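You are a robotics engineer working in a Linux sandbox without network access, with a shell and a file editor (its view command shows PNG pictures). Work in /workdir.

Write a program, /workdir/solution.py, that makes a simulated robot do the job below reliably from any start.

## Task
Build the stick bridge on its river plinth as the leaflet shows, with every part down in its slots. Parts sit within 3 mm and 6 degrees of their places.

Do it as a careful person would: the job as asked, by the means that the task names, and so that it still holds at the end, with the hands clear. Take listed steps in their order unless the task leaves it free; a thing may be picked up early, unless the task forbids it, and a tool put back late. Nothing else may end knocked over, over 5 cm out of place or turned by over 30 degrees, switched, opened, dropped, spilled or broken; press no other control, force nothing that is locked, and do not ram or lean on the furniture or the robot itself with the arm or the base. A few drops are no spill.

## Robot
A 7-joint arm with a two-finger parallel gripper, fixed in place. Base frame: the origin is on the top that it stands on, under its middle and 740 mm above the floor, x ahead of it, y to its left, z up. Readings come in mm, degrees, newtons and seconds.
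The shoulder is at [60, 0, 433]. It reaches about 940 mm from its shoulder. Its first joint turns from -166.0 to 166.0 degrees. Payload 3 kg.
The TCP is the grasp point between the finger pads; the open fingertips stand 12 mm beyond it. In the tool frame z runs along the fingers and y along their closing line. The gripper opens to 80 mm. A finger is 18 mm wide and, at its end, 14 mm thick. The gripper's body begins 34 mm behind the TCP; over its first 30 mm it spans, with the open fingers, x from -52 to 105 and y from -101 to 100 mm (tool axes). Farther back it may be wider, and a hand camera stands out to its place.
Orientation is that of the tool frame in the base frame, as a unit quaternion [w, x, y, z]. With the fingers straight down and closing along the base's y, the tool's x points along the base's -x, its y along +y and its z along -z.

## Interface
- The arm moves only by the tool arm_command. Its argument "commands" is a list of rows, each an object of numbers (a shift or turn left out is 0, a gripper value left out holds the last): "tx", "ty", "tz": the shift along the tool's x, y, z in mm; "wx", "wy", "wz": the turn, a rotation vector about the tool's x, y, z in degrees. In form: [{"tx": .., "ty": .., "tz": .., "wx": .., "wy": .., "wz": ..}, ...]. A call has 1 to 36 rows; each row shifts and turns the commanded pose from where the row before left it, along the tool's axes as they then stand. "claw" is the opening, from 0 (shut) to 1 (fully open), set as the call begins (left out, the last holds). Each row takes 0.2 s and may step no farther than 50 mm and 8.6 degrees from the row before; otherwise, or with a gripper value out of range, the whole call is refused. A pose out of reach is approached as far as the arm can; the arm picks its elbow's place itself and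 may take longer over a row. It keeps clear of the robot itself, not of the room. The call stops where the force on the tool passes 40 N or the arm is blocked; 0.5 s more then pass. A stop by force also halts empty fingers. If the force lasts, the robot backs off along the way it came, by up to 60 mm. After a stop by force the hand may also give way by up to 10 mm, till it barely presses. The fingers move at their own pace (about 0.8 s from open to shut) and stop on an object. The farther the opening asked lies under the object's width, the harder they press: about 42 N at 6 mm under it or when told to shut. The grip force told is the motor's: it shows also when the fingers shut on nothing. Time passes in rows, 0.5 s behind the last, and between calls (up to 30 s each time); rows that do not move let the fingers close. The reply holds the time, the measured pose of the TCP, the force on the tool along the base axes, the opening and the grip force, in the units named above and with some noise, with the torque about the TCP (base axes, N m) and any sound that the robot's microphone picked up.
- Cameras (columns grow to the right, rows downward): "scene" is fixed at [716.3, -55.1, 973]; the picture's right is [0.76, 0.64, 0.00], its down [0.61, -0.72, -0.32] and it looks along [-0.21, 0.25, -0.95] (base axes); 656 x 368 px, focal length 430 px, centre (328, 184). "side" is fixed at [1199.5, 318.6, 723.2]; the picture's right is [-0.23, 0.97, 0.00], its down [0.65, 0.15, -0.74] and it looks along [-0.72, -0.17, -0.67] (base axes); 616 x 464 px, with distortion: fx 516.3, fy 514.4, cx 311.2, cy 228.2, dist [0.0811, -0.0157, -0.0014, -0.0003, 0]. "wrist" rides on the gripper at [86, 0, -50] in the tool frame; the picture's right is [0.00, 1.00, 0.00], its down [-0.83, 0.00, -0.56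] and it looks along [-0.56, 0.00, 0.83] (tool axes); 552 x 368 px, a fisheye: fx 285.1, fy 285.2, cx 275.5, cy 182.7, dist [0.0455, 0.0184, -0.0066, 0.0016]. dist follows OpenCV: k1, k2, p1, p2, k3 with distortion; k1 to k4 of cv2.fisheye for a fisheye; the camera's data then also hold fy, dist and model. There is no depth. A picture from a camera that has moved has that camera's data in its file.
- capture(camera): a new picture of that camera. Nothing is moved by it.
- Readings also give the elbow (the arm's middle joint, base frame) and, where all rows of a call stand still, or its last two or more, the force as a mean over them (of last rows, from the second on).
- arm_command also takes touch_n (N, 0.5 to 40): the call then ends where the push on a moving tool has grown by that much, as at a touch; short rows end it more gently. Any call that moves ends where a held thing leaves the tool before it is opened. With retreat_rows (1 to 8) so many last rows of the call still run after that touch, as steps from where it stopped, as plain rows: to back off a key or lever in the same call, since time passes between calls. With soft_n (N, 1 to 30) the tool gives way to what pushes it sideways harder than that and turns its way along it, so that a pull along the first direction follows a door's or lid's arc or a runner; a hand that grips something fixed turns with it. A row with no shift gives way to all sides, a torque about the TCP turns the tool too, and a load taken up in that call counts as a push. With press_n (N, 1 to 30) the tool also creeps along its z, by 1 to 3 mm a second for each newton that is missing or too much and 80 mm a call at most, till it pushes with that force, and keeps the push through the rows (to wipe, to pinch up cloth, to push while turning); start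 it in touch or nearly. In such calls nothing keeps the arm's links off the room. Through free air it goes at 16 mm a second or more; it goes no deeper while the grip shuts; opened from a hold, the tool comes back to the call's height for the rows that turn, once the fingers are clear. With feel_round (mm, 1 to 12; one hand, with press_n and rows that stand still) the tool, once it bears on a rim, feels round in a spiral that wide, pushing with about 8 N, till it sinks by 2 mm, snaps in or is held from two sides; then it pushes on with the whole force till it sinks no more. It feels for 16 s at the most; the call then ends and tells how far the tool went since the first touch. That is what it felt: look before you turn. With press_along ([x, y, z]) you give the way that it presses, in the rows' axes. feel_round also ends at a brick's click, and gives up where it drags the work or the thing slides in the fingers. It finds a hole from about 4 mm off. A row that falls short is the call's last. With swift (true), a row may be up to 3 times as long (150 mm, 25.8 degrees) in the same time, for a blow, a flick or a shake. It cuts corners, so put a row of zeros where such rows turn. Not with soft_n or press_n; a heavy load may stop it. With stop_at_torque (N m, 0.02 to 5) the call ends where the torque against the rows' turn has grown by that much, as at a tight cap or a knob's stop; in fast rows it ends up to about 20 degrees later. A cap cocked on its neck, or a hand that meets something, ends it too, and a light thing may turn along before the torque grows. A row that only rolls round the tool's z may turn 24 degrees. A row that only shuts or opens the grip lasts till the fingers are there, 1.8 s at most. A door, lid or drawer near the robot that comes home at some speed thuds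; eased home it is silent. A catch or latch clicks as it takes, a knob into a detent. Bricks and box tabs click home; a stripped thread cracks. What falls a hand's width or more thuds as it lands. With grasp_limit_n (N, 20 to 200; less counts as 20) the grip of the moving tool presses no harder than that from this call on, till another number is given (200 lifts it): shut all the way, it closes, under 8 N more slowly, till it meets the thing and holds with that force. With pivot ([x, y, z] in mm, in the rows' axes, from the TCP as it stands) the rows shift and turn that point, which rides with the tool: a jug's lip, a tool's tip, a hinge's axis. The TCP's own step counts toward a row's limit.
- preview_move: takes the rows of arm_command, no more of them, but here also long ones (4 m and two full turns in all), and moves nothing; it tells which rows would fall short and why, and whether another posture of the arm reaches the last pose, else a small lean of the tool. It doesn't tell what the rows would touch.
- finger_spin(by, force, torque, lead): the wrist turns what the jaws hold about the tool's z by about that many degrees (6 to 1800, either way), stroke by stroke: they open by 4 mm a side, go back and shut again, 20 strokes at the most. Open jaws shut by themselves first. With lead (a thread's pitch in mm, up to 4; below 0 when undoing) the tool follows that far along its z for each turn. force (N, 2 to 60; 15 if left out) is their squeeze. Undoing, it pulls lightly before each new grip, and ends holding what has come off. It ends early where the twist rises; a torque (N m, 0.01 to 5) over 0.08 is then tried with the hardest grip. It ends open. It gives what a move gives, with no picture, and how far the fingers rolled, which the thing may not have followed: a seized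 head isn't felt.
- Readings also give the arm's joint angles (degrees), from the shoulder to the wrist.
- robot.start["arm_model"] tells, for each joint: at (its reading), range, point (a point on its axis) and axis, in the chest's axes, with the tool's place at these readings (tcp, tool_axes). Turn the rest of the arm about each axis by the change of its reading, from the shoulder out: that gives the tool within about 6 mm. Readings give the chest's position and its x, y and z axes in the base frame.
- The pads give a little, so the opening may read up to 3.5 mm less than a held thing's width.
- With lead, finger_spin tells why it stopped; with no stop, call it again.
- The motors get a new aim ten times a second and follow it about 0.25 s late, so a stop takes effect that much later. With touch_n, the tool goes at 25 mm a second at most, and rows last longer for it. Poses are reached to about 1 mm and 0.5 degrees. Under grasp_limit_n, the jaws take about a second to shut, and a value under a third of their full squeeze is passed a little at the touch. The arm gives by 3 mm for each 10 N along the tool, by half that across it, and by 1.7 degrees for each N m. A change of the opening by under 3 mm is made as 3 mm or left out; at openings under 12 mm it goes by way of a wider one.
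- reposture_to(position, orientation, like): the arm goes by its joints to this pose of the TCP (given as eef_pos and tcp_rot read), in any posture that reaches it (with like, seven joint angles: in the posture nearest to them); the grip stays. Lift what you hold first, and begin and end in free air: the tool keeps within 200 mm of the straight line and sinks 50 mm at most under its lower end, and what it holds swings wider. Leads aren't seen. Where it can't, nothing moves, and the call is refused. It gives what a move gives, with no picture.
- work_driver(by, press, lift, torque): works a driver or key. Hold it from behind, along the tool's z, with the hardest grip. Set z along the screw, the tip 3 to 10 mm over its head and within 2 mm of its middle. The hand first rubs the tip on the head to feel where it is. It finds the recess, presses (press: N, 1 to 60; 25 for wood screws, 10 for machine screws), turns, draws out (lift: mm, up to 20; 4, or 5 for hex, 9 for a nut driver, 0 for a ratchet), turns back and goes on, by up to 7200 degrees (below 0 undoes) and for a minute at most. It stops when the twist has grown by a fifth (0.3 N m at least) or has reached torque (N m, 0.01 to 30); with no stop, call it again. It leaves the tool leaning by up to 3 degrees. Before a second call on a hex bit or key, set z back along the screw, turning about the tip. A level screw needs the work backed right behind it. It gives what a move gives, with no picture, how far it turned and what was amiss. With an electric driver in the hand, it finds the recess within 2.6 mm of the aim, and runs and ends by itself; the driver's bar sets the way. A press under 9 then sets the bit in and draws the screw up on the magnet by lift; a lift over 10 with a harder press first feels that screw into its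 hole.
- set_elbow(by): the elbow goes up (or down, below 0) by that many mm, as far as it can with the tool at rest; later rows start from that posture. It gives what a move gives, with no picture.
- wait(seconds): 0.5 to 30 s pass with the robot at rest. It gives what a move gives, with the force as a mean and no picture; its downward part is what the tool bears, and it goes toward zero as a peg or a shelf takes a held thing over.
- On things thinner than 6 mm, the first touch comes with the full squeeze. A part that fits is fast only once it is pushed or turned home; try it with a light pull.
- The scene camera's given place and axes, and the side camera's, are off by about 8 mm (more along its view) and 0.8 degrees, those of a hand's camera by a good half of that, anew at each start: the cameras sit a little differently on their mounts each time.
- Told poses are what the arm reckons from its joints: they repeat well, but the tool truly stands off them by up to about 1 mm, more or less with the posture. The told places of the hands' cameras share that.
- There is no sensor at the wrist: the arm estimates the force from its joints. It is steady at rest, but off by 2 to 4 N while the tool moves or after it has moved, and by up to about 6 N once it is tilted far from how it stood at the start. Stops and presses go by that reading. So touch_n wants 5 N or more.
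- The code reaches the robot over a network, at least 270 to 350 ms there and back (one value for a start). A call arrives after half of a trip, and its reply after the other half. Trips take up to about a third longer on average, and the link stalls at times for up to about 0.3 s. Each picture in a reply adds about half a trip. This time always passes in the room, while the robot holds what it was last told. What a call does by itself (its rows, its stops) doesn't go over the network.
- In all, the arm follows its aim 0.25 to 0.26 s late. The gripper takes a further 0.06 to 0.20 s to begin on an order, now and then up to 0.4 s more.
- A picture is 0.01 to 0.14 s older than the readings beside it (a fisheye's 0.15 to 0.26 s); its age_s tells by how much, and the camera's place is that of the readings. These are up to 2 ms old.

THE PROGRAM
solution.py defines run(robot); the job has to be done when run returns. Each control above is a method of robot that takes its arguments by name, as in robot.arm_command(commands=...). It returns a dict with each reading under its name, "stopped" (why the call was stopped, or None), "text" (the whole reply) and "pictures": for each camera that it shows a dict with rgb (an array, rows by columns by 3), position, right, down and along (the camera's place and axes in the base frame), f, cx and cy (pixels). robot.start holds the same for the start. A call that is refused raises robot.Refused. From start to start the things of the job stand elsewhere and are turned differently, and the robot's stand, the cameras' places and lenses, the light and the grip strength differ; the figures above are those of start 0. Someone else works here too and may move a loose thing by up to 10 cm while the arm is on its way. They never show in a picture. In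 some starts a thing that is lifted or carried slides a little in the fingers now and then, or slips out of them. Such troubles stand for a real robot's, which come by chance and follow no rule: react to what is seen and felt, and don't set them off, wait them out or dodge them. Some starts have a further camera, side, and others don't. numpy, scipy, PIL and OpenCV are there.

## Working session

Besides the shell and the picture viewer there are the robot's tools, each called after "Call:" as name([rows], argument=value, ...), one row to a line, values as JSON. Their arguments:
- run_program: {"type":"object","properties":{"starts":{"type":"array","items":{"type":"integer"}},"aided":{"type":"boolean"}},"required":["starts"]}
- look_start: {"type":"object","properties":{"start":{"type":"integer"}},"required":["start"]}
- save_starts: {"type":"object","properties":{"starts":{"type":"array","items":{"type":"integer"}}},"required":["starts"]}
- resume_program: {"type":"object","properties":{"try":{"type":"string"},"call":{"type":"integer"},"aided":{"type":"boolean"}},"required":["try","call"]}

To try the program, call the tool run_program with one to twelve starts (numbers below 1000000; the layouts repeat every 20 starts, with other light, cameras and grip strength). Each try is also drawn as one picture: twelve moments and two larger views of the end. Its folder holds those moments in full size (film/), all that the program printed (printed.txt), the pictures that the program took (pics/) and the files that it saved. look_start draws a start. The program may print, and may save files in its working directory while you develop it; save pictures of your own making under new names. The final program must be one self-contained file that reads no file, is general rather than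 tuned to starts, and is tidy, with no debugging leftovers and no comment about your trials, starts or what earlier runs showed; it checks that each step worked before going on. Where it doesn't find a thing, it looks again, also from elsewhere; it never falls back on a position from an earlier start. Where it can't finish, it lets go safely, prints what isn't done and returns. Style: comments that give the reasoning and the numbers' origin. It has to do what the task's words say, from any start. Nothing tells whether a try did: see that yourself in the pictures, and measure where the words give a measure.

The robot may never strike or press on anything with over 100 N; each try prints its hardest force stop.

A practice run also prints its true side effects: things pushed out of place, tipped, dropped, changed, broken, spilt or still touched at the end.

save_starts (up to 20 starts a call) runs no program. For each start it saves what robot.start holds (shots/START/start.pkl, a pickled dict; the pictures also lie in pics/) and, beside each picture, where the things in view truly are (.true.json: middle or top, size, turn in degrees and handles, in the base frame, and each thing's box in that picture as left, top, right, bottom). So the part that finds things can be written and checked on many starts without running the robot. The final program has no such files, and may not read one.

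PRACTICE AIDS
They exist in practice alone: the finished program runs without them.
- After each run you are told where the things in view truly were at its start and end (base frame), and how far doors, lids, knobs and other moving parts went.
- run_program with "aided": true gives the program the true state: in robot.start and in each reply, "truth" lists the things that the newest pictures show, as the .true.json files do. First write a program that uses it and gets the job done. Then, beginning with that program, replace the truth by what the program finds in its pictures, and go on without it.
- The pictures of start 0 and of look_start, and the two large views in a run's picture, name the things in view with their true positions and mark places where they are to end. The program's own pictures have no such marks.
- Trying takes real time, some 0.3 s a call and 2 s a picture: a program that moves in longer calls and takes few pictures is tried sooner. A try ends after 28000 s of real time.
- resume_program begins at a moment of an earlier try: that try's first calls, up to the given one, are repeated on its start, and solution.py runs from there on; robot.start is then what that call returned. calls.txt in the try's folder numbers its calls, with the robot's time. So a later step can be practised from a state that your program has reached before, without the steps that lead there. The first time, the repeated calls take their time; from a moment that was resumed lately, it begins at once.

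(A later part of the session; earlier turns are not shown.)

```bash
cd /workdir; cat src/d_arm.py src/e_scene.py
```

```text
# ---------------------------------------------------------------------------------------- the arm

SHOULDER = np.array([60, 0, 433])
FULL_OPENING = 80
PAD_HALF_WIDTH, PAD_TIP = 9, 12      # a finger is 18 mm wide and ends 12 mm beyond the TCP
MID_ROLL = 45       # the last joint is in mid range when the camera looks this far left of outward
# A stop at 40 N takes effect up to 0.35 s late, and the arm pushes with 3.3 N a mm: coming down by
# 7 mm a row, it can't get over 80 N on a thing that it doesn't know of.
MOST_SINK = 7

# The gripper's body, the box on its back, the camera on its stalk and the wrist, in the tool frame.
HAND = Shape([box((-32, 32), (-102, 102), (-110, -34)), box((-52, 0), (-25, 25), (-110, -34)),
              box((0, 110), (-27, 27), (-110, -34)), box((-55, 55), (-55, 55), (-250, -110))], spacing=6)
STAND = Shape([box((-205, 142), (-135, 218), (0, 100))], spacing=10)     # the plate under the arm


@functools.cache
def fingers(opening, margin=0):
    """Both fingers in the tool frame: the pads, and the shanks that flare out behind them."""
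    y, m = opening / 2, margin
    x = PAD_HALF_WIDTH + m
    pad = box((-x, x), (y - m / 2, y + 14 + m), (-11 - m, PAD_TIP))
    shank = prism([(y + 5 - m, -11), (y + 14 + m, -2), (y + 29 + m, -24), (y + 29 + m, -36),
                   (y + 5 - m, -36)], 0, -x - 1, x + 1)
    return Shape(both_sides(1, pad, shank), spacing=3)


class Stuck(Exception):
    """A step that can't be done."""


class Retry(Exception):
    """A step that went wrong, but can be begun again."""


def roll_of(tool):
    """About how far the last joint stands from the middle of its range at this pose."""
    return wrap(yaw_of(tool) - heading(tool[:3, 3] - SHOULDER) - MID_ROLL)


def steps(A, B, shift, turn, sink=np.inf):
    """Poses from A to B, so far apart at most; the hand turns the way its last joint has room for."""
    yaw = wrap(yaw_of(B) - yaw_of(A))
    if abs(yaw) > 30:
        swing = wrap(heading(B[:3, 3] - SHOULDER) - heading(A[:3, 3] - SHOULDER))
        yaw = roll_of(B) - roll_of(A) + swing

    def spun(T, by):
        return pose(T[:3, 3], (0, 0, by)) @ pose(-T[:3, 3]) @ T

    unspun = spun(B, -yaw)
    distance, tilt = apart(A, unspun)
    count = int(max(distance / shift, (abs(yaw) + tilt) / turn, (A[2, 3] - B[2, 3]) / sink)) + 1
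    return [spun(between(A, unspun, k / count), yaw * k / count) for k in range(1, count + 1)]


def rows_along(start, path, *limits):
    rows = []
    for goal in path:
        for T in steps(start, goal, *limits):
            step, start = inv(start) @ T, T
            rows.append(dict(zip(('tx', 'ty', 'tz', 'wx', 'wy', 'wz'),
                                 map(float, [*step[:3, 3], *turn_of(step)]))))
    return rows


class Arm:
    """Moves the tool, and knows where it and its camera are."""

    def __init__(self, robot):
        self.robot = robot
        self.read(robot.start)
        self.told_mount = inv(self.tool) @ camera_pose(robot.start['pictures']['wrist'])
        self.mount = self.told_mount

    def read(self, reply):
        w, x, y, z = reply['tcp_rot']
        self.tool = pose(reply['eef_pos'])
        self.tool[:3, :3] = Rotation.from_quat([x, y, z, w]).as_matrix()
        self.opening, self.stopped = reply['grip_width'], reply.get('stopped')
        self.force = np.array(reply['ft_force'])

    def reaches(self, path):
        """Whether the arm can follow these poses from where it is."""
        text = self.robot.preview_move(commands=rows_along(self.tool, path, 400, 60))['text']
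        return 'fall short' not in text

    def move(self, *path, shift=40, opening=None, **options):
        """Goes straight from pose to pose, shift mm a row; tells whether nothing stopped it."""
        rows = rows_along(self.tool, path, shift, 8.4, MOST_SINK)
        if opening is not None:
            options['claw'] = min(opening / FULL_OPENING, 1)
        for first in range(0, len(rows), 36):
            reply = self.robot.arm_command(commands=rows[first:first + 36], **options)
            self.read(reply)
            if self.stopped or 'out of reach' in reply['text']:
                break
        return not self.stopped

    def settle(self, goal, tolerance=0.4):
        """Goes to a pose closely: friction in the joints leaves a single move up to 1.3 mm off."""
        for _ in range(4):
            miss = (self.tool[:3, 3] - goal[:3, 3]) * (1, 1, 0.5)
            if max(np.linalg.norm(miss), apart(self.tool, goal)[1]) < tolerance or not self.move(goal, shift=15):
                break

    def set_opening(self, opening):
        self.read(self.robot.arm_command(commands=[{}], claw=opening / FULL_OPENING))

    def look(self):
        """A picture from the hand. Its axes tell the tool's turn more finely than the readings do."""
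        picture = self.robot.capture(camera='wrist')['pictures']['wrist']
        self.tool[:3, :3] = (camera_pose(picture) @ inv(self.told_mount))[:3, :3]
        tool = self.tool.copy()
        return View(picture, tool @ self.mount, tool, [(fingers(round(self.opening), 1), tool)])


# -------------------------------------------------------------------------- what is on the table

class Part:
    """A part of the kit where it was last seen, and the slot that it sits in, if any."""

    def __init__(self, kind, T):
        self.kind, self.shape, self.T, self.slot = kind, SHAPES[kind], T, None

    def __str__(self):
        return f'{self.kind} at {pose_name(self.T)}'


class Slot:
    """A part's place in the plinth's frame, how deep it goes in, and where other slots bear it."""

    def __init__(self, kind, place, yaw, depth, bearers=()):
        self.kind, self.T, self.depth, self.bearers = kind, pose(place, (0, 0, yaw)), depth, bearers
        self.part = None

    def __str__(self):
        return f'{self.kind} at {pose_name(self.T)} of the plinth'


def bridge_slots():
    """The leaflet's steps, in its order."""
    seat = POCKET_Z + PIER_SEAT
    piers = [Slot('pier', (x, 0, POCKET_Z), 90, 7) for x in (-2 * BAY, 0, 2 * BAY)]
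    decks = [Slot('deck', (x, 0, seat), 0, 10, pair) for x, pair in ((-BAY, piers[:2]), (BAY, piers[1:]))]
    trusses = [Slot('truss', (0, y, seat), 0, 10, piers) for y in (TRUSS_Y, -TRUSS_Y)]
    ties = [Slot('tie', (x, 0, seat + TRUSS_TOP - TIE_TEETH), 90, 7, trusses) for x in (0, -BAY, BAY)]
    return piers + decks + trusses + ties


def like(T, other):
    """Of a part's two equal poses, the one that is turned like the other pose."""
    return T if T[:3, 0] @ other[:3, 0] > 0 else T @ HALF_TURN


def misfit(shape, T, goal):
    """How far the corners of a placed shape lie from those at its goal, along the base axes."""
    return moved(like(T, goal), shape.corners) - moved(goal, shape.corners)


# What shows of each part from above: its colour, a level in it, and its half sizes at that level.
LOOKS = {'tie': ('yellow', 12, 48, 6), 'deck': ('wood', 8, 55, 25), 'pier': ('wood', 30, 42, 11),
         'truss': ('wood', TRUSS_TOP - 3, 90, 4)}
RACK_Z = BOARD_Z + 8       # decks and trusses come on racks, so that the fingers get round them
RACK_TOP = BOARD_Z + 17
LEAFLET_TOP = 265
LYING = (3, 3, 0.3, 0.2, 0.2, 3)      # how far a fit may shift and turn a part that lies level
# A right fit finds 0.45 to 1 of its edges, a wrong one under 0.4. From afar a right one may find as
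# few as 0.3, so there the colour has to agree as well.
LIKELY, SURE = 0.3, 0.4


class Scene:
    """Finds the plinth and the parts, and keeps track of them."""

    def __init__(self, robot, arm):
        self.robot, self.arm = robot, arm
        self.plinth = None
        self.parts, self.slots = [], bridge_slots()

    def placed(self, but=None):
        """All known things as placed shapes."""
        return [(SHAPES['plinth'], self.plinth), *((p.shape, p.T) for p in self.parts if p is not but)]

    def built(self):
        """The plinth and what sits in it."""
        return [(SHAPES['plinth'], self.plinth), *((p.shape, p.T) for p in self.parts if p.slot)]

    def loose(self):
        return [p for p in self.parts if not p.slot]

    def missing(self, kind):
        return sum(s.kind == kind for s in self.slots) - sum(p.kind == kind for p in self.parts)

    def headroom(self, points):
        """How far points lie over the slope behind the board that is left to the leaflet.

        The leaflet's foot is farther back than the board's edge, and it leans away at over 35 degrees.
        """
        _, y, z = np.moveaxis(moved(inv(self.plinth), points), -1, 0)
        return z - np.clip((y - BOARD.high[1]) / 0.7, -50, LEAFLET_TOP)

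    def fixed_view(self, camera='scene'):
        picture = self.robot.capture(camera=camera)['pictures'][camera]
        return View(picture, camera_pose(picture))

    # The plinth, and the camera's mount.

    def spot_plinth(self, view, plan):
        """The pose of the largest patch of paint, if it is about the plinth's size."""
        layer = plan.layer([view], 'paint', BOARD_Z + 11)
        score, T = plan.matches(layer, [SHAPES['plinth'].corners], 1)[0]
        return raised(T, BOARD_Z) if score > 0.35 else None     # a plinth in full view scores 0.7

    def find_plinth(self):
        """Finds the plinth in a room camera or from one of several places, and goes over it."""
        arm, table = self.arm, Plan(pose((400, 0, 0)), 700, 900, 5)
        high = max(arm.tool[2, 3], 330)       # over the leaflet, which stands 265 mm tall
        arm.move(raised(arm.tool, high - arm.tool[2, 3]), opening=FULL_OPENING)
        views = [View(p, camera_pose(p)) for p in self.robot.start['pictures'].values()]
        for bearing in (0, 50, -50, None):
            for T in (self.spot_plinth(view, table) for view in views):
                if T is not None:
                    arm.move(tool_pose((*T[:2, 3], 330), heading(T[:3, 3] - SHOULDER) + 105, 15))
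                    view = arm.look()
                    T = self.spot_plinth(view, Plan(T, 300, 300, 3))
                    if T is not None:
                        self.plinth, share = locate(SHAPES['plinth'], T, [view], [], 8, 3,
                                                    (8, 8, 8, 1, 1, 3))
                        if share > SURE:
                            return view
            if bearing is not None:
                place = moved(pose(SHOULDER * (1, 1, 0), (0, 0, bearing)), np.array([400, 0, 400]))
                arm.move(tool_pose(place, bearing, 15))
                views = [arm.look(), self.fixed_view()]
        raise Stuck('the plinth was not found')

    def calibrate(self, overview):
        """Measures the camera's mount and the plinth's pose, from four sides; gives the views.

        An error of the mount turns with the hand while the plinth stays, so the two come apart.
        """
        arm, shape, views = self.arm, SHAPES['plinth'], []
        outward = heading(self.plinth[:3, 3] - SHOULDER)
        for roll, lean, z in ((105, 0, 170), (185, 20, 170), (15, 20, 150), (-75, -10, 170)):
            arm.move(tool_pose((*self.plinth[:2, 3], z), outward + roll, lean))
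            views.append(arm.look())
        sights = [locate(shape, self.plinth, [view], [], 16, 1.5, (5, 5, 8, 1, 1, 2))[0] for view in views]

        def plinth(x):
            return self.plinth @ pose(x[6:9], x[9:])

        def seen_in(view, x):
            """Where the plinth shows to a camera that is taken to sit on its told mount."""
            return view.camera @ inv(view.camera @ pose(x[:3], x[3:6])) @ plinth(x)

        # The plinth lies level on the board; the arm's own reckoning is good to 1 mm.
        self.plinth = pose((*self.plinth[:2, 3], BOARD_Z), (0, 0, heading(self.plinth[:3, 0])))
        spread = np.array([6, 6, 6, 0.7, 0.7, 0.7, 10, 10, 0.3, 0.1, 0.1, 2])
        rough = least_squares(lambda x: np.concatenate(
            [misfit(shape, T, seen_in(view, x))[:8].ravel() for view, T in zip(views, sights)]
            + [x / spread]), np.zeros(12), loss='soft_l1').x
        x, share = adjust([(shape, np.eye(4))], views, lambda x, view: seen_in(view, rough + x),
                          spread, [])
        if share < SURE:
            raise Stuck("the pictures of the plinth don't agree")
        x += rough
        self.plinth, arm.mount = plinth(x), arm.mount @ pose(x[:3], x[3:6])
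        views.append(overview)
        for view in views:
            view.camera = view.tool @ arm.mount
        # The plinth's y is to point at the leaflet: that is the side with less board.
        plan = Plan(self.plinth, 300, 250, 5)
        if np.sum(plan.layer(views, 'board', BOARD_Z) * plan.y) > 0:
            self.plinth = self.plinth @ HALF_TURN
        debug('calibrated', x, share, pose_name(self.plinth), heading(self.plinth[:3, 0]))
        return views

    def register(self, view, others):
        """Corrects a view by what is built; gives the arm's error there, which changes with posture."""
        frame = pose(view.tool[:3, 3])
        error, share = fit_group(self.built(), frame, [view], others, (0.7, 0.7, 0.7, 0.1, 0.1, 0.2))
        debug('  registered', vec(inv(frame) @ error @ frame), share)
        if share < SURE:
            return np.eye(4)
        view.camera = inv(error) @ view.camera
        view.blockers = [(shape, inv(error) @ T) for shape, T in view.blockers]
        return error

    # The parts.

    def search(self, kind, views):
        """Adds the parts of this kind that the pictures show and that aren't known yet."""
        colour, level, length, width = LOOKS[kind]
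        shape, plan = SHAPES[kind], Plan(self.plinth, 480, 300, 2)
        for rest in (RACK_Z, BOARD_Z) if kind in ('deck', 'truss') else (BOARD_Z,):
            if not self.missing(kind):
                break
            layer = plan.layer(views, colour, rest + level, self.placed()[1:])
            outline = box((-length, length), (-width, width), (0,))
            for score, T in plan.matches(layer, [outline], self.missing(kind) + 3):
                if self.missing(kind) and score > 0.2:
                    T, share = pin_down(shape, raised(T, rest), views, self.placed(), LYING)
                    filled = np.concatenate([view.filled(shape, T, colour, self.placed()) for view in views])
                    debug('  candidate', kind, score, vec(inv(self.plinth) @ T), share, np.mean(filled))
                    if share > LIKELY and np.mean(filled) > 0.85 \
                            and not any(overlap(shape, T, *other) for other in self.placed()):
                        self.parts.append(Part(kind, T))

    def hunt(self, kind, place, views):
        """Adds a part that lies in any way near a place; tells whether there was one."""
        shape, colour = SHAPES[kind], LOOKS[kind][0]
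        alike = [p for p in self.parts if colour == 'wood' or p.kind == kind]       # ties are wood too
        space = Space(place, 120 + shape.radius, views, colour, [(p.shape, p.T) for p in alike],
                      [(p.shape, p.T) for p in self.parts if p not in alike],
                      [(SHAPES['plinth'], self.plinth), (BOARD, self.plinth)])
        T, share = space.find(shape)
        debug('HUNT', kind, vec(inv(self.plinth) @ T), share)
        for view in views:
            keep(view, [*self.placed(), (shape, T)])
        if share > SURE:
            self.parts.append(Part(kind, T if T[2, 1] > 0 else T @ HALF_TURN))
        return share > SURE

    def gone(self, view):
        """The loose parts that this picture should show, and doesn't."""
        seen = [(p, view.filled(p.shape, p.T, LOOKS[p.kind][0], self.placed(p))) for p in self.loose()]
        return [p for p, filled in seen if len(filled) > 40 and filled.mean() < 0.6]

    def check_seat(self, part, slot, views):
        """Measures a part that was let go in a slot; if it is down in its place, it counts as built."""
        errors = [self.register(view, [(part.shape, part.T)]) for view in views]
        goal, others = like(self.goal(slot), part.T), self.placed(part)
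        poses = [goal @ pose((x, y, z), (0, a, 0)) for x, y, z, a in itertools.product(
            either_way(3, 1), either_way(2, 1), range(8), either_way(4, 60 / part.shape.radius))]
        part.T, share = best_fit(part.shape, poses, 1, views, others, (2, 2, 2, 3, 2, 2), goal)
        height = misfit(part.shape, part.T, goal)[:, 2].max()
        debug('  placed' if share > LIKELY and height < 2 else 'UNSEATED', slot, vec(inv(goal) @ part.T), height, share)
        for view in views:
            keep(view, self.placed())
        if share < LIKELY or height > 2:
            return False
        # Down on its seat it lies level, but a truss may lean in its slots.
        x, y, _ = moved(inv(goal), part.T[:3, 3])
        lean, _, yaw = turn_of(inv(goal) @ part.T) * (part.kind == 'truss', 0, 1)
        spread = (1, 1, 0.1, 2 if part.kind == 'truss' else 0.1, 0.05, 1)
        part.T, share = fit(part.shape, goal @ pose((x, y, 0), (lean, 0, yaw)), views, others, spread, goal)
        debug('   level', vec(inv(goal) @ part.T), share)
        part.slot, slot.part = slot, part
        # The plinth has play in its cleats, and the pushes shift it.
        shift = np.mean([moved(error, goal[:3, 3]) - goal[:3, 3] for error in errors], axis=0) * (1, 1, 0)
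        self.plinth = pose(shift) @ self.plinth
        for built in self.parts:
            built.T = pose(shift) @ built.T if built.slot else built.T
        return True

    def displaced(self, views):
        """The built parts that aren't where they were; one that bears another is known by that one."""
        for view in views:
            self.register(view, [(p.shape, p.T) for p in self.loose()])
        covered = {bearer for slot in self.slots if slot.part for bearer in slot.bearers}
        found = []
        for part in (slot.part for slot in self.slots if slot.part and slot not in covered):
            T, share = fit(part.shape, part.T, views, self.placed(part), (2, 2, 2, 2, 2, 2))
            debug('  inspected', part.slot, vec(inv(part.T) @ T), share)
            if share < LIKELY or np.abs(misfit(part.shape, T, part.T)).max() > 2.5:
                found.append(part)
        return found

    def goal(self, slot):
        """A slot's pose, shifted and turned along with the parts that bear it."""
        planned = self.plinth @ slot.T
        if not slot.bearers:
            return planned
        contacts, shifts = [], []
        for bearer in slot.bearers:
            # The two cross at right angles, and meet at the height of the bearer's seat.
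            at = bearer.T[:3, 3] + bearer.T[:3, 0] * (bearer.T[:3, 0] @ (slot.T - bearer.T)[:3, 3])
            at = moved(self.plinth, np.array([*at[:2], slot.T[2, 3] + 5]))
            drawn = self.plinth @ bearer.T
            contacts.append(moved(inv(planned), at)[0])
            shifts.append((moved(like(bearer.part.T, drawn) @ inv(drawn), at) - at) @ planned[:3, :3])
        shift = np.mean(shifts, axis=0)
        slope = np.polyfit(contacts, np.array(shifts)[:, 1], 1)[0]
        return planned @ pose((*shift[:2], 0), (0, 0, np.degrees(slope)))
```

```bash
cd /workdir; cat src/f_job.py; cat dev/tail.py dev/hunt.py dev/dump.py dev/lib.py mk.sh
```

```text
# ---------------------------------------------------------------------------------------- the job

# Each pad touches with two rows of lands, 0.5 to 6.5 and 10.5 to 17.5 mm above the fingertip. A hold
# is a place along a part and the height of the fingertips on it, chosen so that the lands meet wood:
# a pier by its body, or high by its posts where the hand must pass over a truss; a truss between its
# lugs, so far toward the camera that this sees the bottom chord past the end of the top one. A third
# number is for a part that has fallen over: the turn about its length that puts it as it lies.
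HOLDS = {'pier': [(0, 11.5), (15, 11.5), (-15, 11.5), (33, 28), (-33, 28), (30, 11.5), (-30, 11.5),
                  (33, -8, 90), (-33, -8, 90), (25, -18.5, 180), (-25, -18.5, 180)],
         'deck': [(0, -4.5), (15, -4.5), (-15, -4.5), (0, 3), (30, -4.5), (-30, -4.5), (35, 3), (-35, 3)],
         'truss': [(-BAY / 2, TRUSS_TOP - 13), (BAY / 2 + 1, TRUSS_TOP - 13)],
         'tie': [(0, 5), (10, 5), (-10, 5), (33, 5), (-33, 5)]}
IN_HAND = (2, 1, 2, 0.7, 2, 0.7)      # the pads fix a part but for sliding and swinging between them
SWINGS = [pose((0, 0, 5), (0, a, 0)) for a in (-15, 15)]      # the room left for that on the way
NUDGES = ((0, 0), (0, 0), (0, 1.3), (0, -1.3), (2, 0), (-2, 0))      # of the aim, try after try
MOST_STEPS = 40


class Grip:
    """A way to take a part: the tool's pose on it, and how far the closing fingers will turn it."""

    def __init__(self, kind, hold, flip, lean, twist):
        along, tip, roll = (*hold, 0)[:3]
        self.name = kind, hold, flip, lean, twist
        self.lean, self.twist, self.from_above = lean, twist, not roll
        lying = pose(turn=(roll, 0, 0))
        sides = moved(lying, SHAPES[kind].corners)[:, 1]
        self.width = round(np.ptp(sides))
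        a = np.radians(lean)
        height = tip - abs(lean) / 12 * (tip > 4) + PAD_TIP * np.cos(a) + PAD_HALF_WIDTH * abs(np.sin(a))
        frame = inv(lying) @ pose((0, sides.max() - self.width / 2, 0), (0, 0, flip))
        self.on_part, self.approach = (frame @ tool_pose((along, 0, height), yaw, lean) for yaw in (0, twist))
        a = np.radians(abs(twist))
        self.opening = round(self.width / np.cos(a) + 2 * PAD_HALF_WIDTH * np.tan(a) + 16)
        self.cost = abs(lean) + 2 * abs(twist) + 6 * HOLDS[kind].index(hold)


@functools.cache
def grips(kind):
    """All grips of a kind of part. Only a tie is light and low enough to be turned by the fingers."""
    choices = itertools.product(HOLDS[kind], (0, 180), either_way(40, 10), either_way(45 * (kind == 'tie'), 15))
    every = (Grip(kind, *choice) for choice in choices)
    return [grip for grip in every if clearance(HAND, grip.approach, SHAPES[kind], np.eye(4)) > 3]


def backed(tool, distance):
    """The pose this far up from a part that is between the fingers, along the faces of the pads."""
    return pose(distance * unit((0, 0, 1) - tool[2, 1] * tool[:3, 1])) @ tool


def in_reach(tool):
    """A quick test before the arm is asked: the wrist's middle is within 719 mm of the shoulder."""
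    back = tool[:3, 3] - 207 * tool[:3, 2] - SHOULDER
    aside = 88 * unit(back - (back @ tool[:3, 2]) * tool[:3, 2])
    return 215 < np.linalg.norm(back - aside) < 712 and abs(roll_of(tool)) < 160


class Builder:
    """Takes the parts to their slots."""

    def __init__(self, robot):
        self.arm = Arm(robot)
        self.scene = Scene(robot, self.arm)
        self.load, self.held = None, None      # the part in the fingers, and its pose in the tool frame
        self.grip, self.origin = None, None    # how that part was taken, and from where
        self.last_seen = []                    # where parts were that have since gone missing
        self.bare = []                         # places on the board that are known to be flat
        self.failed_grips = set()

    # Getting about.

    def fits(self, tool, opening, part=None, gap=2.5):
        """Whether the arm may get to a pose with a gap to all things; the fingers may touch the part."""
        skin = moved(tool, HAND.skin)
        if tool[2, 2] > -0.25 or abs(tool[2, 1]) > 0.6 or skin[:, 2].min() < gap or not in_reach(tool):
            return False
        scene, pads = self.scene, fingers(opening)
        return scene.headroom(skin).min() > gap and moved(tool, pads.corners)[:, 2].min() > 1 \
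            and clearance(HAND, tool, BOARD, scene.plinth) > gap and clearance(pads, tool, BOARD, scene.plinth) > 1 \
            and all(clearance(shape, tool, *other) > gap
                    for other in [*scene.placed(part), (STAND, np.eye(4))] for shape in (HAND, pads))

    def arch(self, start, goal):
        """The lowest arch, from over start to over goal, on which hand and load clear all by 8 mm."""
        points = [HAND.skin, fingers(FULL_OPENING).skin[::2], fingers(0).corners]
        if self.load:
            points += [moved(swing @ self.held, self.load.shape.skin[::5]) for swing in SWINGS]
        path = [start, *steps(start, goal, 15, 6)]
        swept = np.array([moved(T, np.vstack(points)) - (0, 0, T[2, 3]) for T in path])
        needed = np.maximum(RACK_TOP + 8 - swept[..., 2], -self.scene.headroom(swept))
        things = [(*thing, 12) for thing in [*self.scene.placed(self.load), (STAND, np.eye(4))]]
        # Someone may have moved a loose pier by 100 mm since it was last seen.
        things += [(p.shape, p.T, 110) for p in self.scene.loose() if p.kind == 'pier' and p is not self.load]
        for shape, T, margin in things:
            level = pose((*T[:2, 3], 0), (0, 0, heading(T[:3, 0])))
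            corners, flat = moved(inv(level) @ T, shape.corners), moved(inv(level), swept)
            over = np.all(((flat > corners.min(0) - margin) & (flat < corners.max(0) + margin))[..., :2], -1)
            needed[over] = np.maximum(needed, corners[:, 2].max() + 8 - flat[..., 2])[over]
        heights = maximum_filter1d(needed.max(1), 3)
        heights[[0, -1]] = np.maximum(heights[[0, -1]], (start[2, 3], goal[2, 3]))
        bends = [0]
        while bends[-1] < len(path) - 1:        # as a string lies that is drawn tight over these heights
            rise = heights[bends[-1] + 1:] - heights[bends[-1]]
            bends.append(bends[-1] + 1 + np.argmax((rise - 1) / np.arange(1, len(rise) + 1)))
        return [raised(path[k], heights[k] - path[k][2, 3]) for k in bends]

    def travel(self, goal, opening=None):
        """Goes up, over and down. Where the arm falls short of that way, it begins anew from there."""
        for _ in range(3):
            up, *over = self.arch(self.arm.tool, goal)
            for leg in ([up], over, [goal]):
                if max(apart(self.arm.tool, leg[-1])) > 2:
                    free = self.arm.move(*leg, opening=opening)
                    self.check_load()
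                    if not free:
                        raise Retry(f'the arm was stopped: {self.arm.stopped}')
                    if max(apart(self.arm.tool, leg[-1])) > 6:
                        debug('SHORT', vec(inv(leg[-1]) @ self.arm.tool))
                        break
            else:
                return
        raise Retry(f"the arm doesn't get to {pose_name(goal)}")

    def look_round(self, place, height=170, count=4):
        """Pictures of a place from above, from up to so many sides."""
        arm, views = self.arm, []
        arm.move(raised(arm.tool, max(height - arm.tool[2, 3], 0)), opening=FULL_OPENING)
        # Where the arm can't stand over the place, it looks from nearer the plinth.
        stands = [(pose((*(place + (self.scene.plinth[:3, 3] - place) * share)[:2], height)), back, lean)
                  for share, back, lean in ((0, 45, 0), (0, 0, 20), (0.25, 0, 20), (0.5, 0, 20))]
        first = roll_of(arm.tool)
        for roll in sorted((-135, -45, 45, 135), key=lambda roll: abs(roll - first)):
            yaw = heading(place - SHOULDER) + MID_ROLL + roll
            poses = (at @ pose(turn=(0, 0, yaw)) @ tool_pose((-back, 0, 0), 0, lean) for at, back, lean in stands)
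            T = next((T for T in poses if self.fits(T, FULL_OPENING, gap=10) and arm.reaches([T])), None)
            if T is not None and len(views) < count:
                with contextlib.suppress(Retry):
                    self.travel(T)
                views.append(arm.look())
        return views

    # Keeping track.

    def on_board(self, *xs):
        return [moved(self.scene.plinth, np.array([x, BOARD.middle[1], 0])) for x in xs]

    def find_kit(self, views):
        """Finds the parts where the kit has laid them out, upright and level."""
        for count in (1, 3):
            if any(map(self.scene.missing, LOOKS)):
                for place in self.on_board(230, -230):
                    views += self.look_round(place, 200, count)
                for kind in LOOKS:
                    self.scene.search(kind, views)
        self.bare = [p.T[:3, 3] for p in self.scene.loose() if p.kind == 'pier']
        debug('parts', *self.scene.loose())

    def find_strays(self):
        """Finds the missing parts: where they were last, or else anywhere on the board.

        Nothing is carried while a part is missing, for it may lie just where the load is to go.
        """
        scene = self.scene
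        places, self.last_seen = self.last_seen + self.on_board(0, 150, -150, 300, -300), []
        for place in places:
            views = self.look_round(place) if any(map(scene.missing, LOOKS)) else []
            for kind in LOOKS:
                while views and scene.missing(kind) and scene.hunt(kind, place, views):
                    pass
        for kind in LOOKS:
            if scene.missing(kind):
                raise Stuck(f'a {kind} was not found')

    def lose(self, parts, why):
        for part in parts:
            self.scene.parts.remove(part)
            self.last_seen.append(part.T[:3, 3])
            if part.slot:
                part.slot.part = None
        raise Retry(why)

    def check_load(self):
        if self.load and self.arm.opening < self.grip.width - 3.6:      # the pads give up to 3.5 mm
            part, self.load = self.load, None
            part.T = self.arm.tool @ self.held
            self.lose([part], f'the {part} slipped out of the fingers')

    def inspect(self):
        """Checks that what is built is still in place."""
        if any(slot.part for slot in self.scene.slots):
            parts = self.scene.displaced(self.look_round(self.scene.plinth[:3, 3], 200))
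            if parts:
                self.lose(parts, 'out of place: ' + ', '.join(map(str, parts)))

    # Taking.

    def ways(self, part, start, stages, costs=(0, np.inf)):
        """The grips that take a part from a pose to one of the first stage's, and that pose.

        From there it must be possible to go on through the later stages; the last one is the slot.
        """
        goals, *later = stages
        goes_on = functools.cache(lambda k: not later or any(self.ways(part, goals[k], later)))
        for grip in sorted(grips(part.kind), key=lambda g: g.cost + abs(roll_of(start @ g.approach)) / 20):
            take = start @ grip.approach
            # With the camera leaning far down, it would see the part end-on and measure it badly.
            suits = later or grip.from_above and grip.lean >= -10
            if suits and costs[0] <= grip.cost < costs[1] and grip not in self.failed_grips \
                    and self.fits(take, grip.opening, part):
                puts = [goal @ grip.on_part for goal in goals]
                for k in np.argsort([abs(roll_of(put) - roll_of(take) / 2) for put in puts]):
                    if self.fits(puts[k], grip.width + 12, part, 8 if later else 2.5) and goes_on(k):
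                        yield grip, goals[k]

    def plan(self, part, stages, costs=(0, np.inf)):
        """The first of those ways that the arm says it can go."""
        for grip, group in itertools.groupby(self.ways(part, part.T, stages, costs), lambda way: way[0]):
            take = part.T @ grip.approach
            down_and_up = [backed(take, 60), take, raised(take, 60)]
            for _, goal in itertools.islice(group, 4):
                put = goal @ grip.on_part
                if self.arm.reaches([*down_and_up, raised(put, 60), put]):
                    return grip, goal
                if not self.arm.reaches(down_and_up):
                    break
        return None

    def places(self, part, *turns):
        """Poses on the bare board where a part with one of these turns is clear of other things."""
        shape, poses = part.shape, []
        for place, yaw, turn in itertools.product(self.bare, range(0, 360, 30), turns):
            T = pose(place, (0, 0, heading(self.scene.plinth[:3, 0]) + yaw)) @ pose(turn=turn) @ pose(-shape.middle)
            T = raised(T, BOARD_Z - moved(T, shape.corners)[:, 2].min())
            if all(clearance(shape, T, *other) > 10 for other in self.scene.placed(part)):
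                poses.append(T)
        return poses

    def take(self, part, grip):
        """Looks at the part closely and grips it."""
        arm, scene = self.arm, self.scene
        debug('TAKE', part, grip.name)
        self.failed_grips.add(grip)
        self.travel(backed(part.T @ grip.approach, 45), grip.opening)
        view = arm.look()
        T, share = locate(part.shape, part.T, [view], scene.placed(part), 6, 5, LYING)
        debug('  close look', vec(inv(part.T) @ T), share)
        gone = {*scene.gone(view), *([part] if share < SURE else [])}
        if gone:
            self.failed_grips.remove(grip)
            self.lose(gone, 'moved: ' + ', '.join(map(str, gone)))
        part.T = T
        take = part.T @ grip.approach
        arm.move(backed(take, 16))
        arm.move(take, touch_n=8)
        arm.settle(take, 0.7)
        if apart(arm.tool, take)[0] < 2.5:
            arm.set_opening(0)
        debug('  gripped', arm.opening, vec(inv(take) @ arm.tool))
        if not grip.width - 3.6 < arm.opening < grip.width + 1.5:
            arm.set_opening(grip.opening)
            self.lose([part], f'the fingers missed the {part}')
        self.failed_grips.remove(grip)
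        # The pads have centred the part and squared it to themselves.
        held = inv(grip.on_part) if grip.twist else inv(arm.tool) @ part.T
        squared = turn_of(held @ grip.on_part) * (1, 0, 1)
        held = pose(turn=-squared) @ held
        held[1, 3] = inv(grip.on_part)[1, 3]
        self.load, self.held, self.grip, self.origin = part, held, grip, part.T

    # Setting down.

    def see_load(self):
        """Measures the part in the fingers against what is built; gives the arm's error."""
        self.check_load()
        view, part, scene = self.arm.look(), self.load, self.scene
        error = scene.register(view, [(part.shape, view.tool @ self.held)])
        tool, others = inv(error) @ view.tool, scene.placed(part)
        for step in (1.5, 4):       # a wider search only where the part isn't found close by
            slides = [tool @ pose((x, 0, z), (0, a, 0)) @ self.held for x, z, a in itertools.product(
                either_way(4 * step, step), either_way(4 * step, step), either_way(6 * step, step))]
            part.T, share = best_fit(part.shape, slides, step, [view], others, IN_HAND, tool)
            if share > SURE:
                break
        slide = vec(inv(tool) @ part.T @ inv(self.held))
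        debug('SLIDE' if np.abs(slide).max() > 2 or share < 0.5 else '  in hand', part.kind, slide, share)
        keep(view, scene.placed())
        self.held = inv(tool) @ part.T
        return error

    def lower(self, goal, depth):
        """Lowers the load into a slot that is so deep, till it is under the rim."""
        arm, part = self.arm, self.load
        hover = depth + 6 + part.shape.radius / 6       # clear even if the part has swung by 10 degrees
        self.travel(raised(goal @ inv(self.held), hover))
        for nudge in NUDGES:
            for _ in range(3):
                put = self.see_load() @ goal @ pose((*nudge, 0)) @ inv(self.held)
                miss, tilt = apart(arm.tool, raised(put, hover))
                if miss < 5 and tilt < 1.5:
                    break
                arm.move(raised(put, hover))
            arm.settle(raised(put, depth + 2))
            self.check_load()
            arm.move(raised(put, -1.5), shift=1.2, touch_n=8)     # slowly: at speed a graze reads as a touch
            debug('  pushed to', vec(inv(put) @ arm.tool), arm.force)
            self.see_load()
            off = misfit(part.shape, part.T, goal)
            debug('  seat', off.min(0), off.max(0))
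            if off[:, 2].max() < depth - 1:
                return
            debug('AGAIN', part, off[:, 2].min(), off[:, 2].max())
            arm.move(raised(put, hover), shift=10)
        raise Retry(f"the {part.kind} doesn't go in")

    def let_go(self):
        """Opens a little and lifts off. The arm is too stiff to follow a bevel, but a freed part does."""
        self.arm.set_opening(self.grip.width + 12)
        self.load = None
        self.arm.move(backed(self.arm.tool, 45), shift=15)

    def put_down(self, goal):
        """Sets the load down outside the bridge."""
        put = goal @ inv(self.held)
        with contextlib.suppress(Retry):
            self.travel(raised(put, 25))
            self.arm.settle(raised(put, 15))
        if self.load:       # where the arm didn't get there, the part is set down on what is below
            self.arm.move(raised(self.arm.tool, put[2, 3] - self.arm.tool[2, 3]), shift=3, touch_n=8)
            self.load.T = self.arm.tool @ self.held
            self.let_go()

    def look_across(self, part):
        """A picture of a part from its side."""
        place = moved(part.T, part.shape.middle) + (0, 0, 110)
        poses = [tool_pose(place, heading(part.T[:3, 1]) + flip, lean) for lean in (0, 15) for flip in (0, 180)]
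        for T in sorted(poses, key=lambda T: abs(roll_of(T)) > 110):
            if self.fits(T, FULL_OPENING, gap=10):
                with contextlib.suppress(Retry):
                    self.travel(T, FULL_OPENING)
                break
        return self.arm.look()

    # The whole.

    def insert(self, part, grip, slot, goal):
        self.take(part, grip)
        self.lower(goal, slot.depth)
        self.let_go()
        if not self.scene.check_seat(part, slot, [self.arm.look(), self.look_across(part)]):
            raise Retry(f'the {slot} is not down in its slots')

    def work_on(self, slot):
        """Fills a slot, or else brings a part for it a stage nearer to where it can be taken well."""
        scene, goal = self.scene, self.scene.goal(slot)
        parts = sorted((p for p in scene.loose() if p.kind == slot.kind), key=lambda p: apart(p.T, goal)[0])
        # A part that has fallen on to the plinth or the bridge is in the way of the others.
        parts = [p for p in parts if any(clearance(p.shape, p.T, *b) < 15 for b in scene.built())] or parts
        stages = [[goal, goal @ HALF_TURN]]
        for costs, part in itertools.product(itertools.pairwise((0, 1, 15, 45, np.inf)), parts):
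            if plan := self.plan(part, stages, costs):
                return self.insert(part, plan[0], slot, plan[1])
        # The hand can turn a part over only about its closing line, so a pier that lies on its side
        # is first stood on its end. A truss doesn't stand on the bare board.
        for count, part in itertools.product((1, 2), parts if slot.kind != 'truss' else []):
            upright, on_end = self.places(part, (0, 0, 0)), self.places(part, (0, 90, 0), (0, -90, 0))
            if plan := self.plan(part, [on_end, upright][-count:] + stages):
                self.take(part, plan[0])
                debug('RELAY', plan[0].name, vec(inv(self.scene.plinth) @ plan[1]))
                return self.put_down(plan[1])
        raise Stuck(f'no part can be brought to the {slot}')

    def build(self):
        scene, upset = self.scene, False
        self.find_kit(scene.calibrate(scene.find_plinth()))
        for _ in range(MOST_STEPS):
            try:
                if self.load:
                    self.put_down(self.origin)
                self.find_strays()
                slot = next((slot for slot in scene.slots if not slot.part), None)
                if upset or not slot:
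                    self.inspect()
                if not slot:
                    return
                upset = False
                self.work_on(slot)
            except Retry as why:
                debug('RETRY', why)
                upset = True
        raise Stuck('too many steps went wrong')


def run(robot):
    builder = Builder(robot)
    try:
        builder.build()
    except Stuck as why:
        print('Not done:', why)
    if builder.load:
        builder.put_down(builder.origin)
    builder.arm.move(raised(builder.arm.tool, 100))


# ---- development aids
import pickle, time, traceback
np.set_printoptions(suppress=True, linewidth=200, precision=2)
LOG, KEPT = [], []
def vec(T): return np.r_[T[:3, 3], turn_of(T)].round(2)
def debug(*a):
    line = [f'[{len(LOG)}]', *(f'{x:.2f}' if isinstance(x, (float, np.floating)) else x for x in a)]
    with open('debug.txt', 'a') as f: print(*line, file=f)
    if str(a[0]).isupper() and a[0] != 'TAKE': print(*line)
def keep(view, things, *_):
    at = next(i + 1 for i, (n, k, r) in enumerate(LOG) if n == 'capture' and any(p is view.picture for p in r['pictures'].values()))
    names = {id(s): k for k, s in SHAPES.items()}
    KEPT.append((at, view.camera.copy(), [(names[id(s)], T.copy()) for s, T in things]))
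class Recorder:
    def __init__(self, robot):
        self.robot, self.start, self.Refused = robot, robot.start, robot.Refused
    def __getattr__(self, name):
        def call(**kw):
            r = getattr(self.robot, name)(**kw)
            LOG.append((name, kw, r))
            if name not in ('capture', 'preview_move') and (r.get('stopped') or 'sound' in r.get('text', '')):
                debug('     !', name, str(r.get('stopped'))[:60], r.get('sound', ''), r.get('ft_force'))
            return r
        return call
plain_run = run
def run(robot):
    t0 = time.process_time()
    try:
        plain_run(Recorder(robot))
    except Exception:
        print(traceback.format_exc())
    ts = [r['t'] for n, k, r in LOG if 't' in r]
    print('calls', len(LOG), 'pictures', sum(n == 'capture' for n, k, r in LOG), 'previews', sum(n == 'preview_move' for n, k, r in LOG), 't', ts[-1:], 'cpu', round(time.process_time() - t0))
    pickle.dump((robot.start, LOG, KEPT), open('log.pkl', 'wb'))
from lib import *
np.set_printoptions(precision=1)
def debug(*a): print('%.2f'%a[-1],end=' ')
print({k:(len(s.inner),len(s.around)) for k,s in SHAPES.items()})
ims=[]
for n in sys.argv[2:]:
    c=pickle.load(open(f'/workdir/cases/{n}.pkl','rb'))
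    views=[View(p,C,t,[(fingers(80,1),t)]) for p,C,t in c['views'][:int(sys.argv[1])]]
    have=[k for k,T,s in c['parts']]
    kind=next(k for k,m in dict(pier=3,deck=2,truss=2,tie=3).items() if have.count(k)<m)
    known=[(SHAPES['plinth'],c['plinth'])]+[(SHAPES[k],T) for k,T,s in c['parts']]
    colour=LOOKS[kind][0]; alike=[(SHAPES[k],T) for k,T,s in c['parts'] if colour=='wood' or k=='tie']
    t0=time.time(); sp=Space(c['near'][-1],120+SHAPES[kind].radius,views,colour,alike,[(SHAPES[k],T) for k,T,s in c['parts'] if not(colour=='wood' or k=='tie')],[known[0],(BOARD,c['plinth'])]); t1=time.time()
    print(n,kind); T,share=sp.find(SHAPES[kind]); print('  =>',vec(inv(c['plinth'])@T),round(share,2),'times %.1f %.1f'%(t1-t0,time.time()-t1))
    v=views[0]; u=v.pixels(moved(T,SHAPES[kind].middle)).astype(int); u=np.clip(u,(80,70),(472,298))
    ims.append(overlay(v,[(SHAPES[kind],T)],3,(u[0]-80,u[0]+80,u[1]-70,u[1]+70),others=known))
cv2.imwrite('/workdir/pics/a.png',grid(ims,4))
"""Replays a run with its own source and dumps the scene and views of each search after a loss."""
import sys,pickle,numpy as np
run_name=sys.argv[1]
src=open(f'/workdir/runs/{run_name}/solution.py').read().split('# ---- development aids')[0]
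lib=open('/workdir/dev/lib.py').read().replace("exec(''.join(open(f).read() for f in sorted(glob.glob('/workdir/src/*.py'))))","")
exec(src); exec(lib)
def debug(*a): pass
R=Replay(run_name,int(sys.argv[2]))
old=Builder.find_parts; oldlook=Builder.look_down
def find_parts(self,views=()):
    if not self.last_seen: return old(self,views)
    self.got=[]; case=dict(plinth=self.scene.plinth.copy(),parts=[(p.kind,p.T.copy(),bool(p.slot)) for p in self.scene.parts],near=list(self.last_seen),at=R.i)
    try: old(self,views)
    finally:
        case['views']=[(v.picture,v.camera,v.tool) for v in self.got]
        name=f'/workdir/cases/{run_name}_{case["at"]}.pkl'; pickle.dump(case,open(name,'wb')); print(name,len(self.got),case['near'])
def look_down(self,*a,**k):
    v=oldlook(self,*a,**k)
    if hasattr(self,'got'): self.got+=v
    return v
Builder.find_parts=find_parts; Builder.look_down=look_down
try: run(R)
except End as e: print('END',e)
import glob,pickle,sys,time,json
exec(''.join(open(f).read() for f in sorted(glob.glob('/workdir/src/*.py'))))
def overlay(view,things,sc=3,crop=None,g=0.8,others=()):
    im=cv2.resize(np.clip((view.picture['rgb'][...,::-1]/255.)**g*255,0,255).astype(np.uint8),None,fx=sc,fy=sc,interpolation=cv2.INTER_CUBIC)
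    for i,(sh,T) in enumerate(things):
        p,t=view.edges(sh,T,list(things)+list(others))
        if not len(p): continue
        at,n=view.across(p,t,T); m,c=view.match(at,n,1.5)
        for a,nn,mm,cc in zip(at,n,m,c):
            q=(a+0.5)*sc-0.5; tt=nn[::-1]*(1,-1)*sc*0.8
            col=(0,255,0) if abs(mm)<0.5 and cc>.5 else (255,255,0) if abs(mm)<1 and cc>.5 else (255,0,255)
            cv2.line(im,tuple(((q-tt)*16).astype(int)),tuple(((q+tt)*16).astype(int)),col,1,cv2.LINE_AA,4)
    for sh,T in view.blockers:
        for a in view.pixels(sh.points,T): cv2.circle(im,tuple((a*sc).astype(int)),1,(0,0,255),-1)
    if crop: im=im[crop[2]*sc:crop[3]*sc,crop[0]*sc:crop[1]*sc]
    return im
def grid(ims,cols):
    h=max(i.shape[0] for i in ims);w=max(i.shape[1] for i in ims)
    ims=[cv2.copyMakeBorder(i,0,h-i.shape[0],0,w-i.shape[1],0) for i in ims]
    while len(ims)%cols: ims.append(np.zeros_like(ims[0]))
    return np.vstack([np.hstack(ims[i:i+cols]) for i in range(0,len(ims),cols)])
def vec(T): return np.r_[T[:3,3],turn_of(T)].round(2)
np.set_printoptions(suppress=True,linewidth=200)
def debug(*a): print(*(f'{x:.2f}' if isinstance(x, (float, np.floating)) else x for x in a))
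def keep(*a): pass
class End(Exception): pass
class Replay:
    """Gives the recorded replies in order."""
    class Refused(Exception): pass
    def __init__(s,run,upto=10**9):
        s.start,s.log,s.kept=pickle.load(open(glob.glob(f'/workdir/runs/{run:03d}_*/log.pkl' if isinstance(run,int) else f'/workdir/runs/{run}/log.pkl')[0],'rb')); s.i=0; s.upto=upto
    def __getattr__(s,name):
        def call(**kw):
            if s.i>=min(len(s.log),s.upto): raise End()
            n,k,r=s.log[s.i]; s.i+=1
            if n!=name: raise End(f'call {s.i}: {name} but log has {n}')
            return r
        return call
def kept(run,ids=None,sc=2):
    R=Replay(run); ims=[]
    for i,C,th in R.kept:
        if ids is None or i in ids:
            p=list(R.log[i-1][2]['pictures'].values())[0]
            im=overlay(View(p,C),[(SHAPES[k],T) for k,T in th],sc); cv2.putText(im,str(i),(5,25),0,0.9,(0,0,255),2); ims.append(im)
    return ims
def pics(run,ids,sc=1):
    R=Replay(run); ims=[]
    for i in ids:
        im=cv2.resize(list(R.log[i-1][2]['pictures'].values())[0]['rgb'][...,::-1],None,fx=sc,fy=sc,interpolation=cv2.INTER_CUBIC); cv2.putText(im,str(i),(5,25),0,0.9,(0,0,255),2); ims.append(im)
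    return ims
#!/bin/bash
cd /workdir; cat src/*.py dev/tail.py $1 > solution.py; python3 -c "import ast;ast.parse(open('solution.py').read())" && wc -l solution.py
```

```bash
cd /workdir/dev; ls ../cases; time python3 hunt.py 2 021_start61_45 021_start69_163 2>&1 | tail -20
```

```text
014_start22_48.pkl
014_start22_86.pkl
014_start22_97.pkl
019_start41_100.pkl
021_start61_45.pkl
021_start62_51.pkl
021_start62_99.pkl
021_start66_116.pkl
021_start66_49.pkl
021_start69_163.pkl
021_start69_22.pkl
021_start71_70.pkl
021_start75_48.pkl
{'plinth': (150, 150), 'pier': (150, 150), 'deck': (150, 150), 'truss': (150, 150), 'tie': (150, 150)}
021_start61_45 pier
   hunt (0, 0, 0) [461.8 289.4  28.9  -0.6   0.3 123.6] 0.63
   hunt (90, 0, 0) [612.1 136.6  84.9 114.6  79.5  81.9] 0.00
   hunt (-90, 0, 0) [461.8 289.5  28.9  -0.6   0.2 123.6] 0.63
   hunt (180, 0, 0) [461.8 289.4  58.9  84.  157.4  -1.2] 0.61
   hunt (0, 90, 0) [558.1 128.2  63.6 -60.9  75.5   6.6] 0.00
  => [  -1.7  -17.3   10.     0.4    0.4 -101.3] 0.63 times 0.4 4.8
021_start69_163 truss
   hunt (0, 0, 0) [293.2 139.7  26.2  -0.1  -0.1  -0.3] 0.51
   hunt (90, 0, 0) [546.7  84.8   4.6  60.  -60.7 -75. ] 0.08
   hunt (-90, 0, 0) [544.2 114.8   7.  -62.6 -57.6  73.3] 0.07
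   hunt (180, 0, 0) [ 550.6  183.3   67.8 -120.  -126.5    6.1] 0.04
   hunt (0, 90, 0) [501.2 166.1  28.8 -30.4  79.8  32.9] 0.00
  => [-280.8  -31.5    7.5   -0.1    0.1  -90. ] 0.51 times 0.6 7.2
real	0m13.826s
user	0m13.793s
sys	0m0.514s
```

View /workdir/pics/a.png

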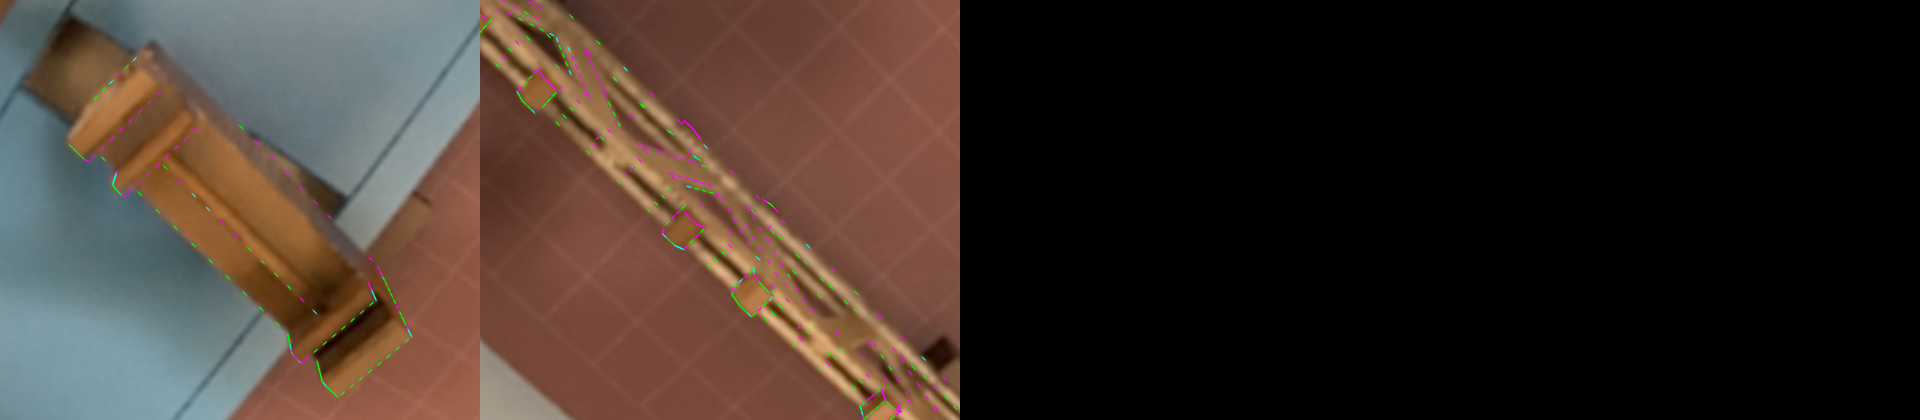

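```bash
cd /workdir; ./mk.sh; cp -r src bak/src_022
```

```text
1491 solution.py
```

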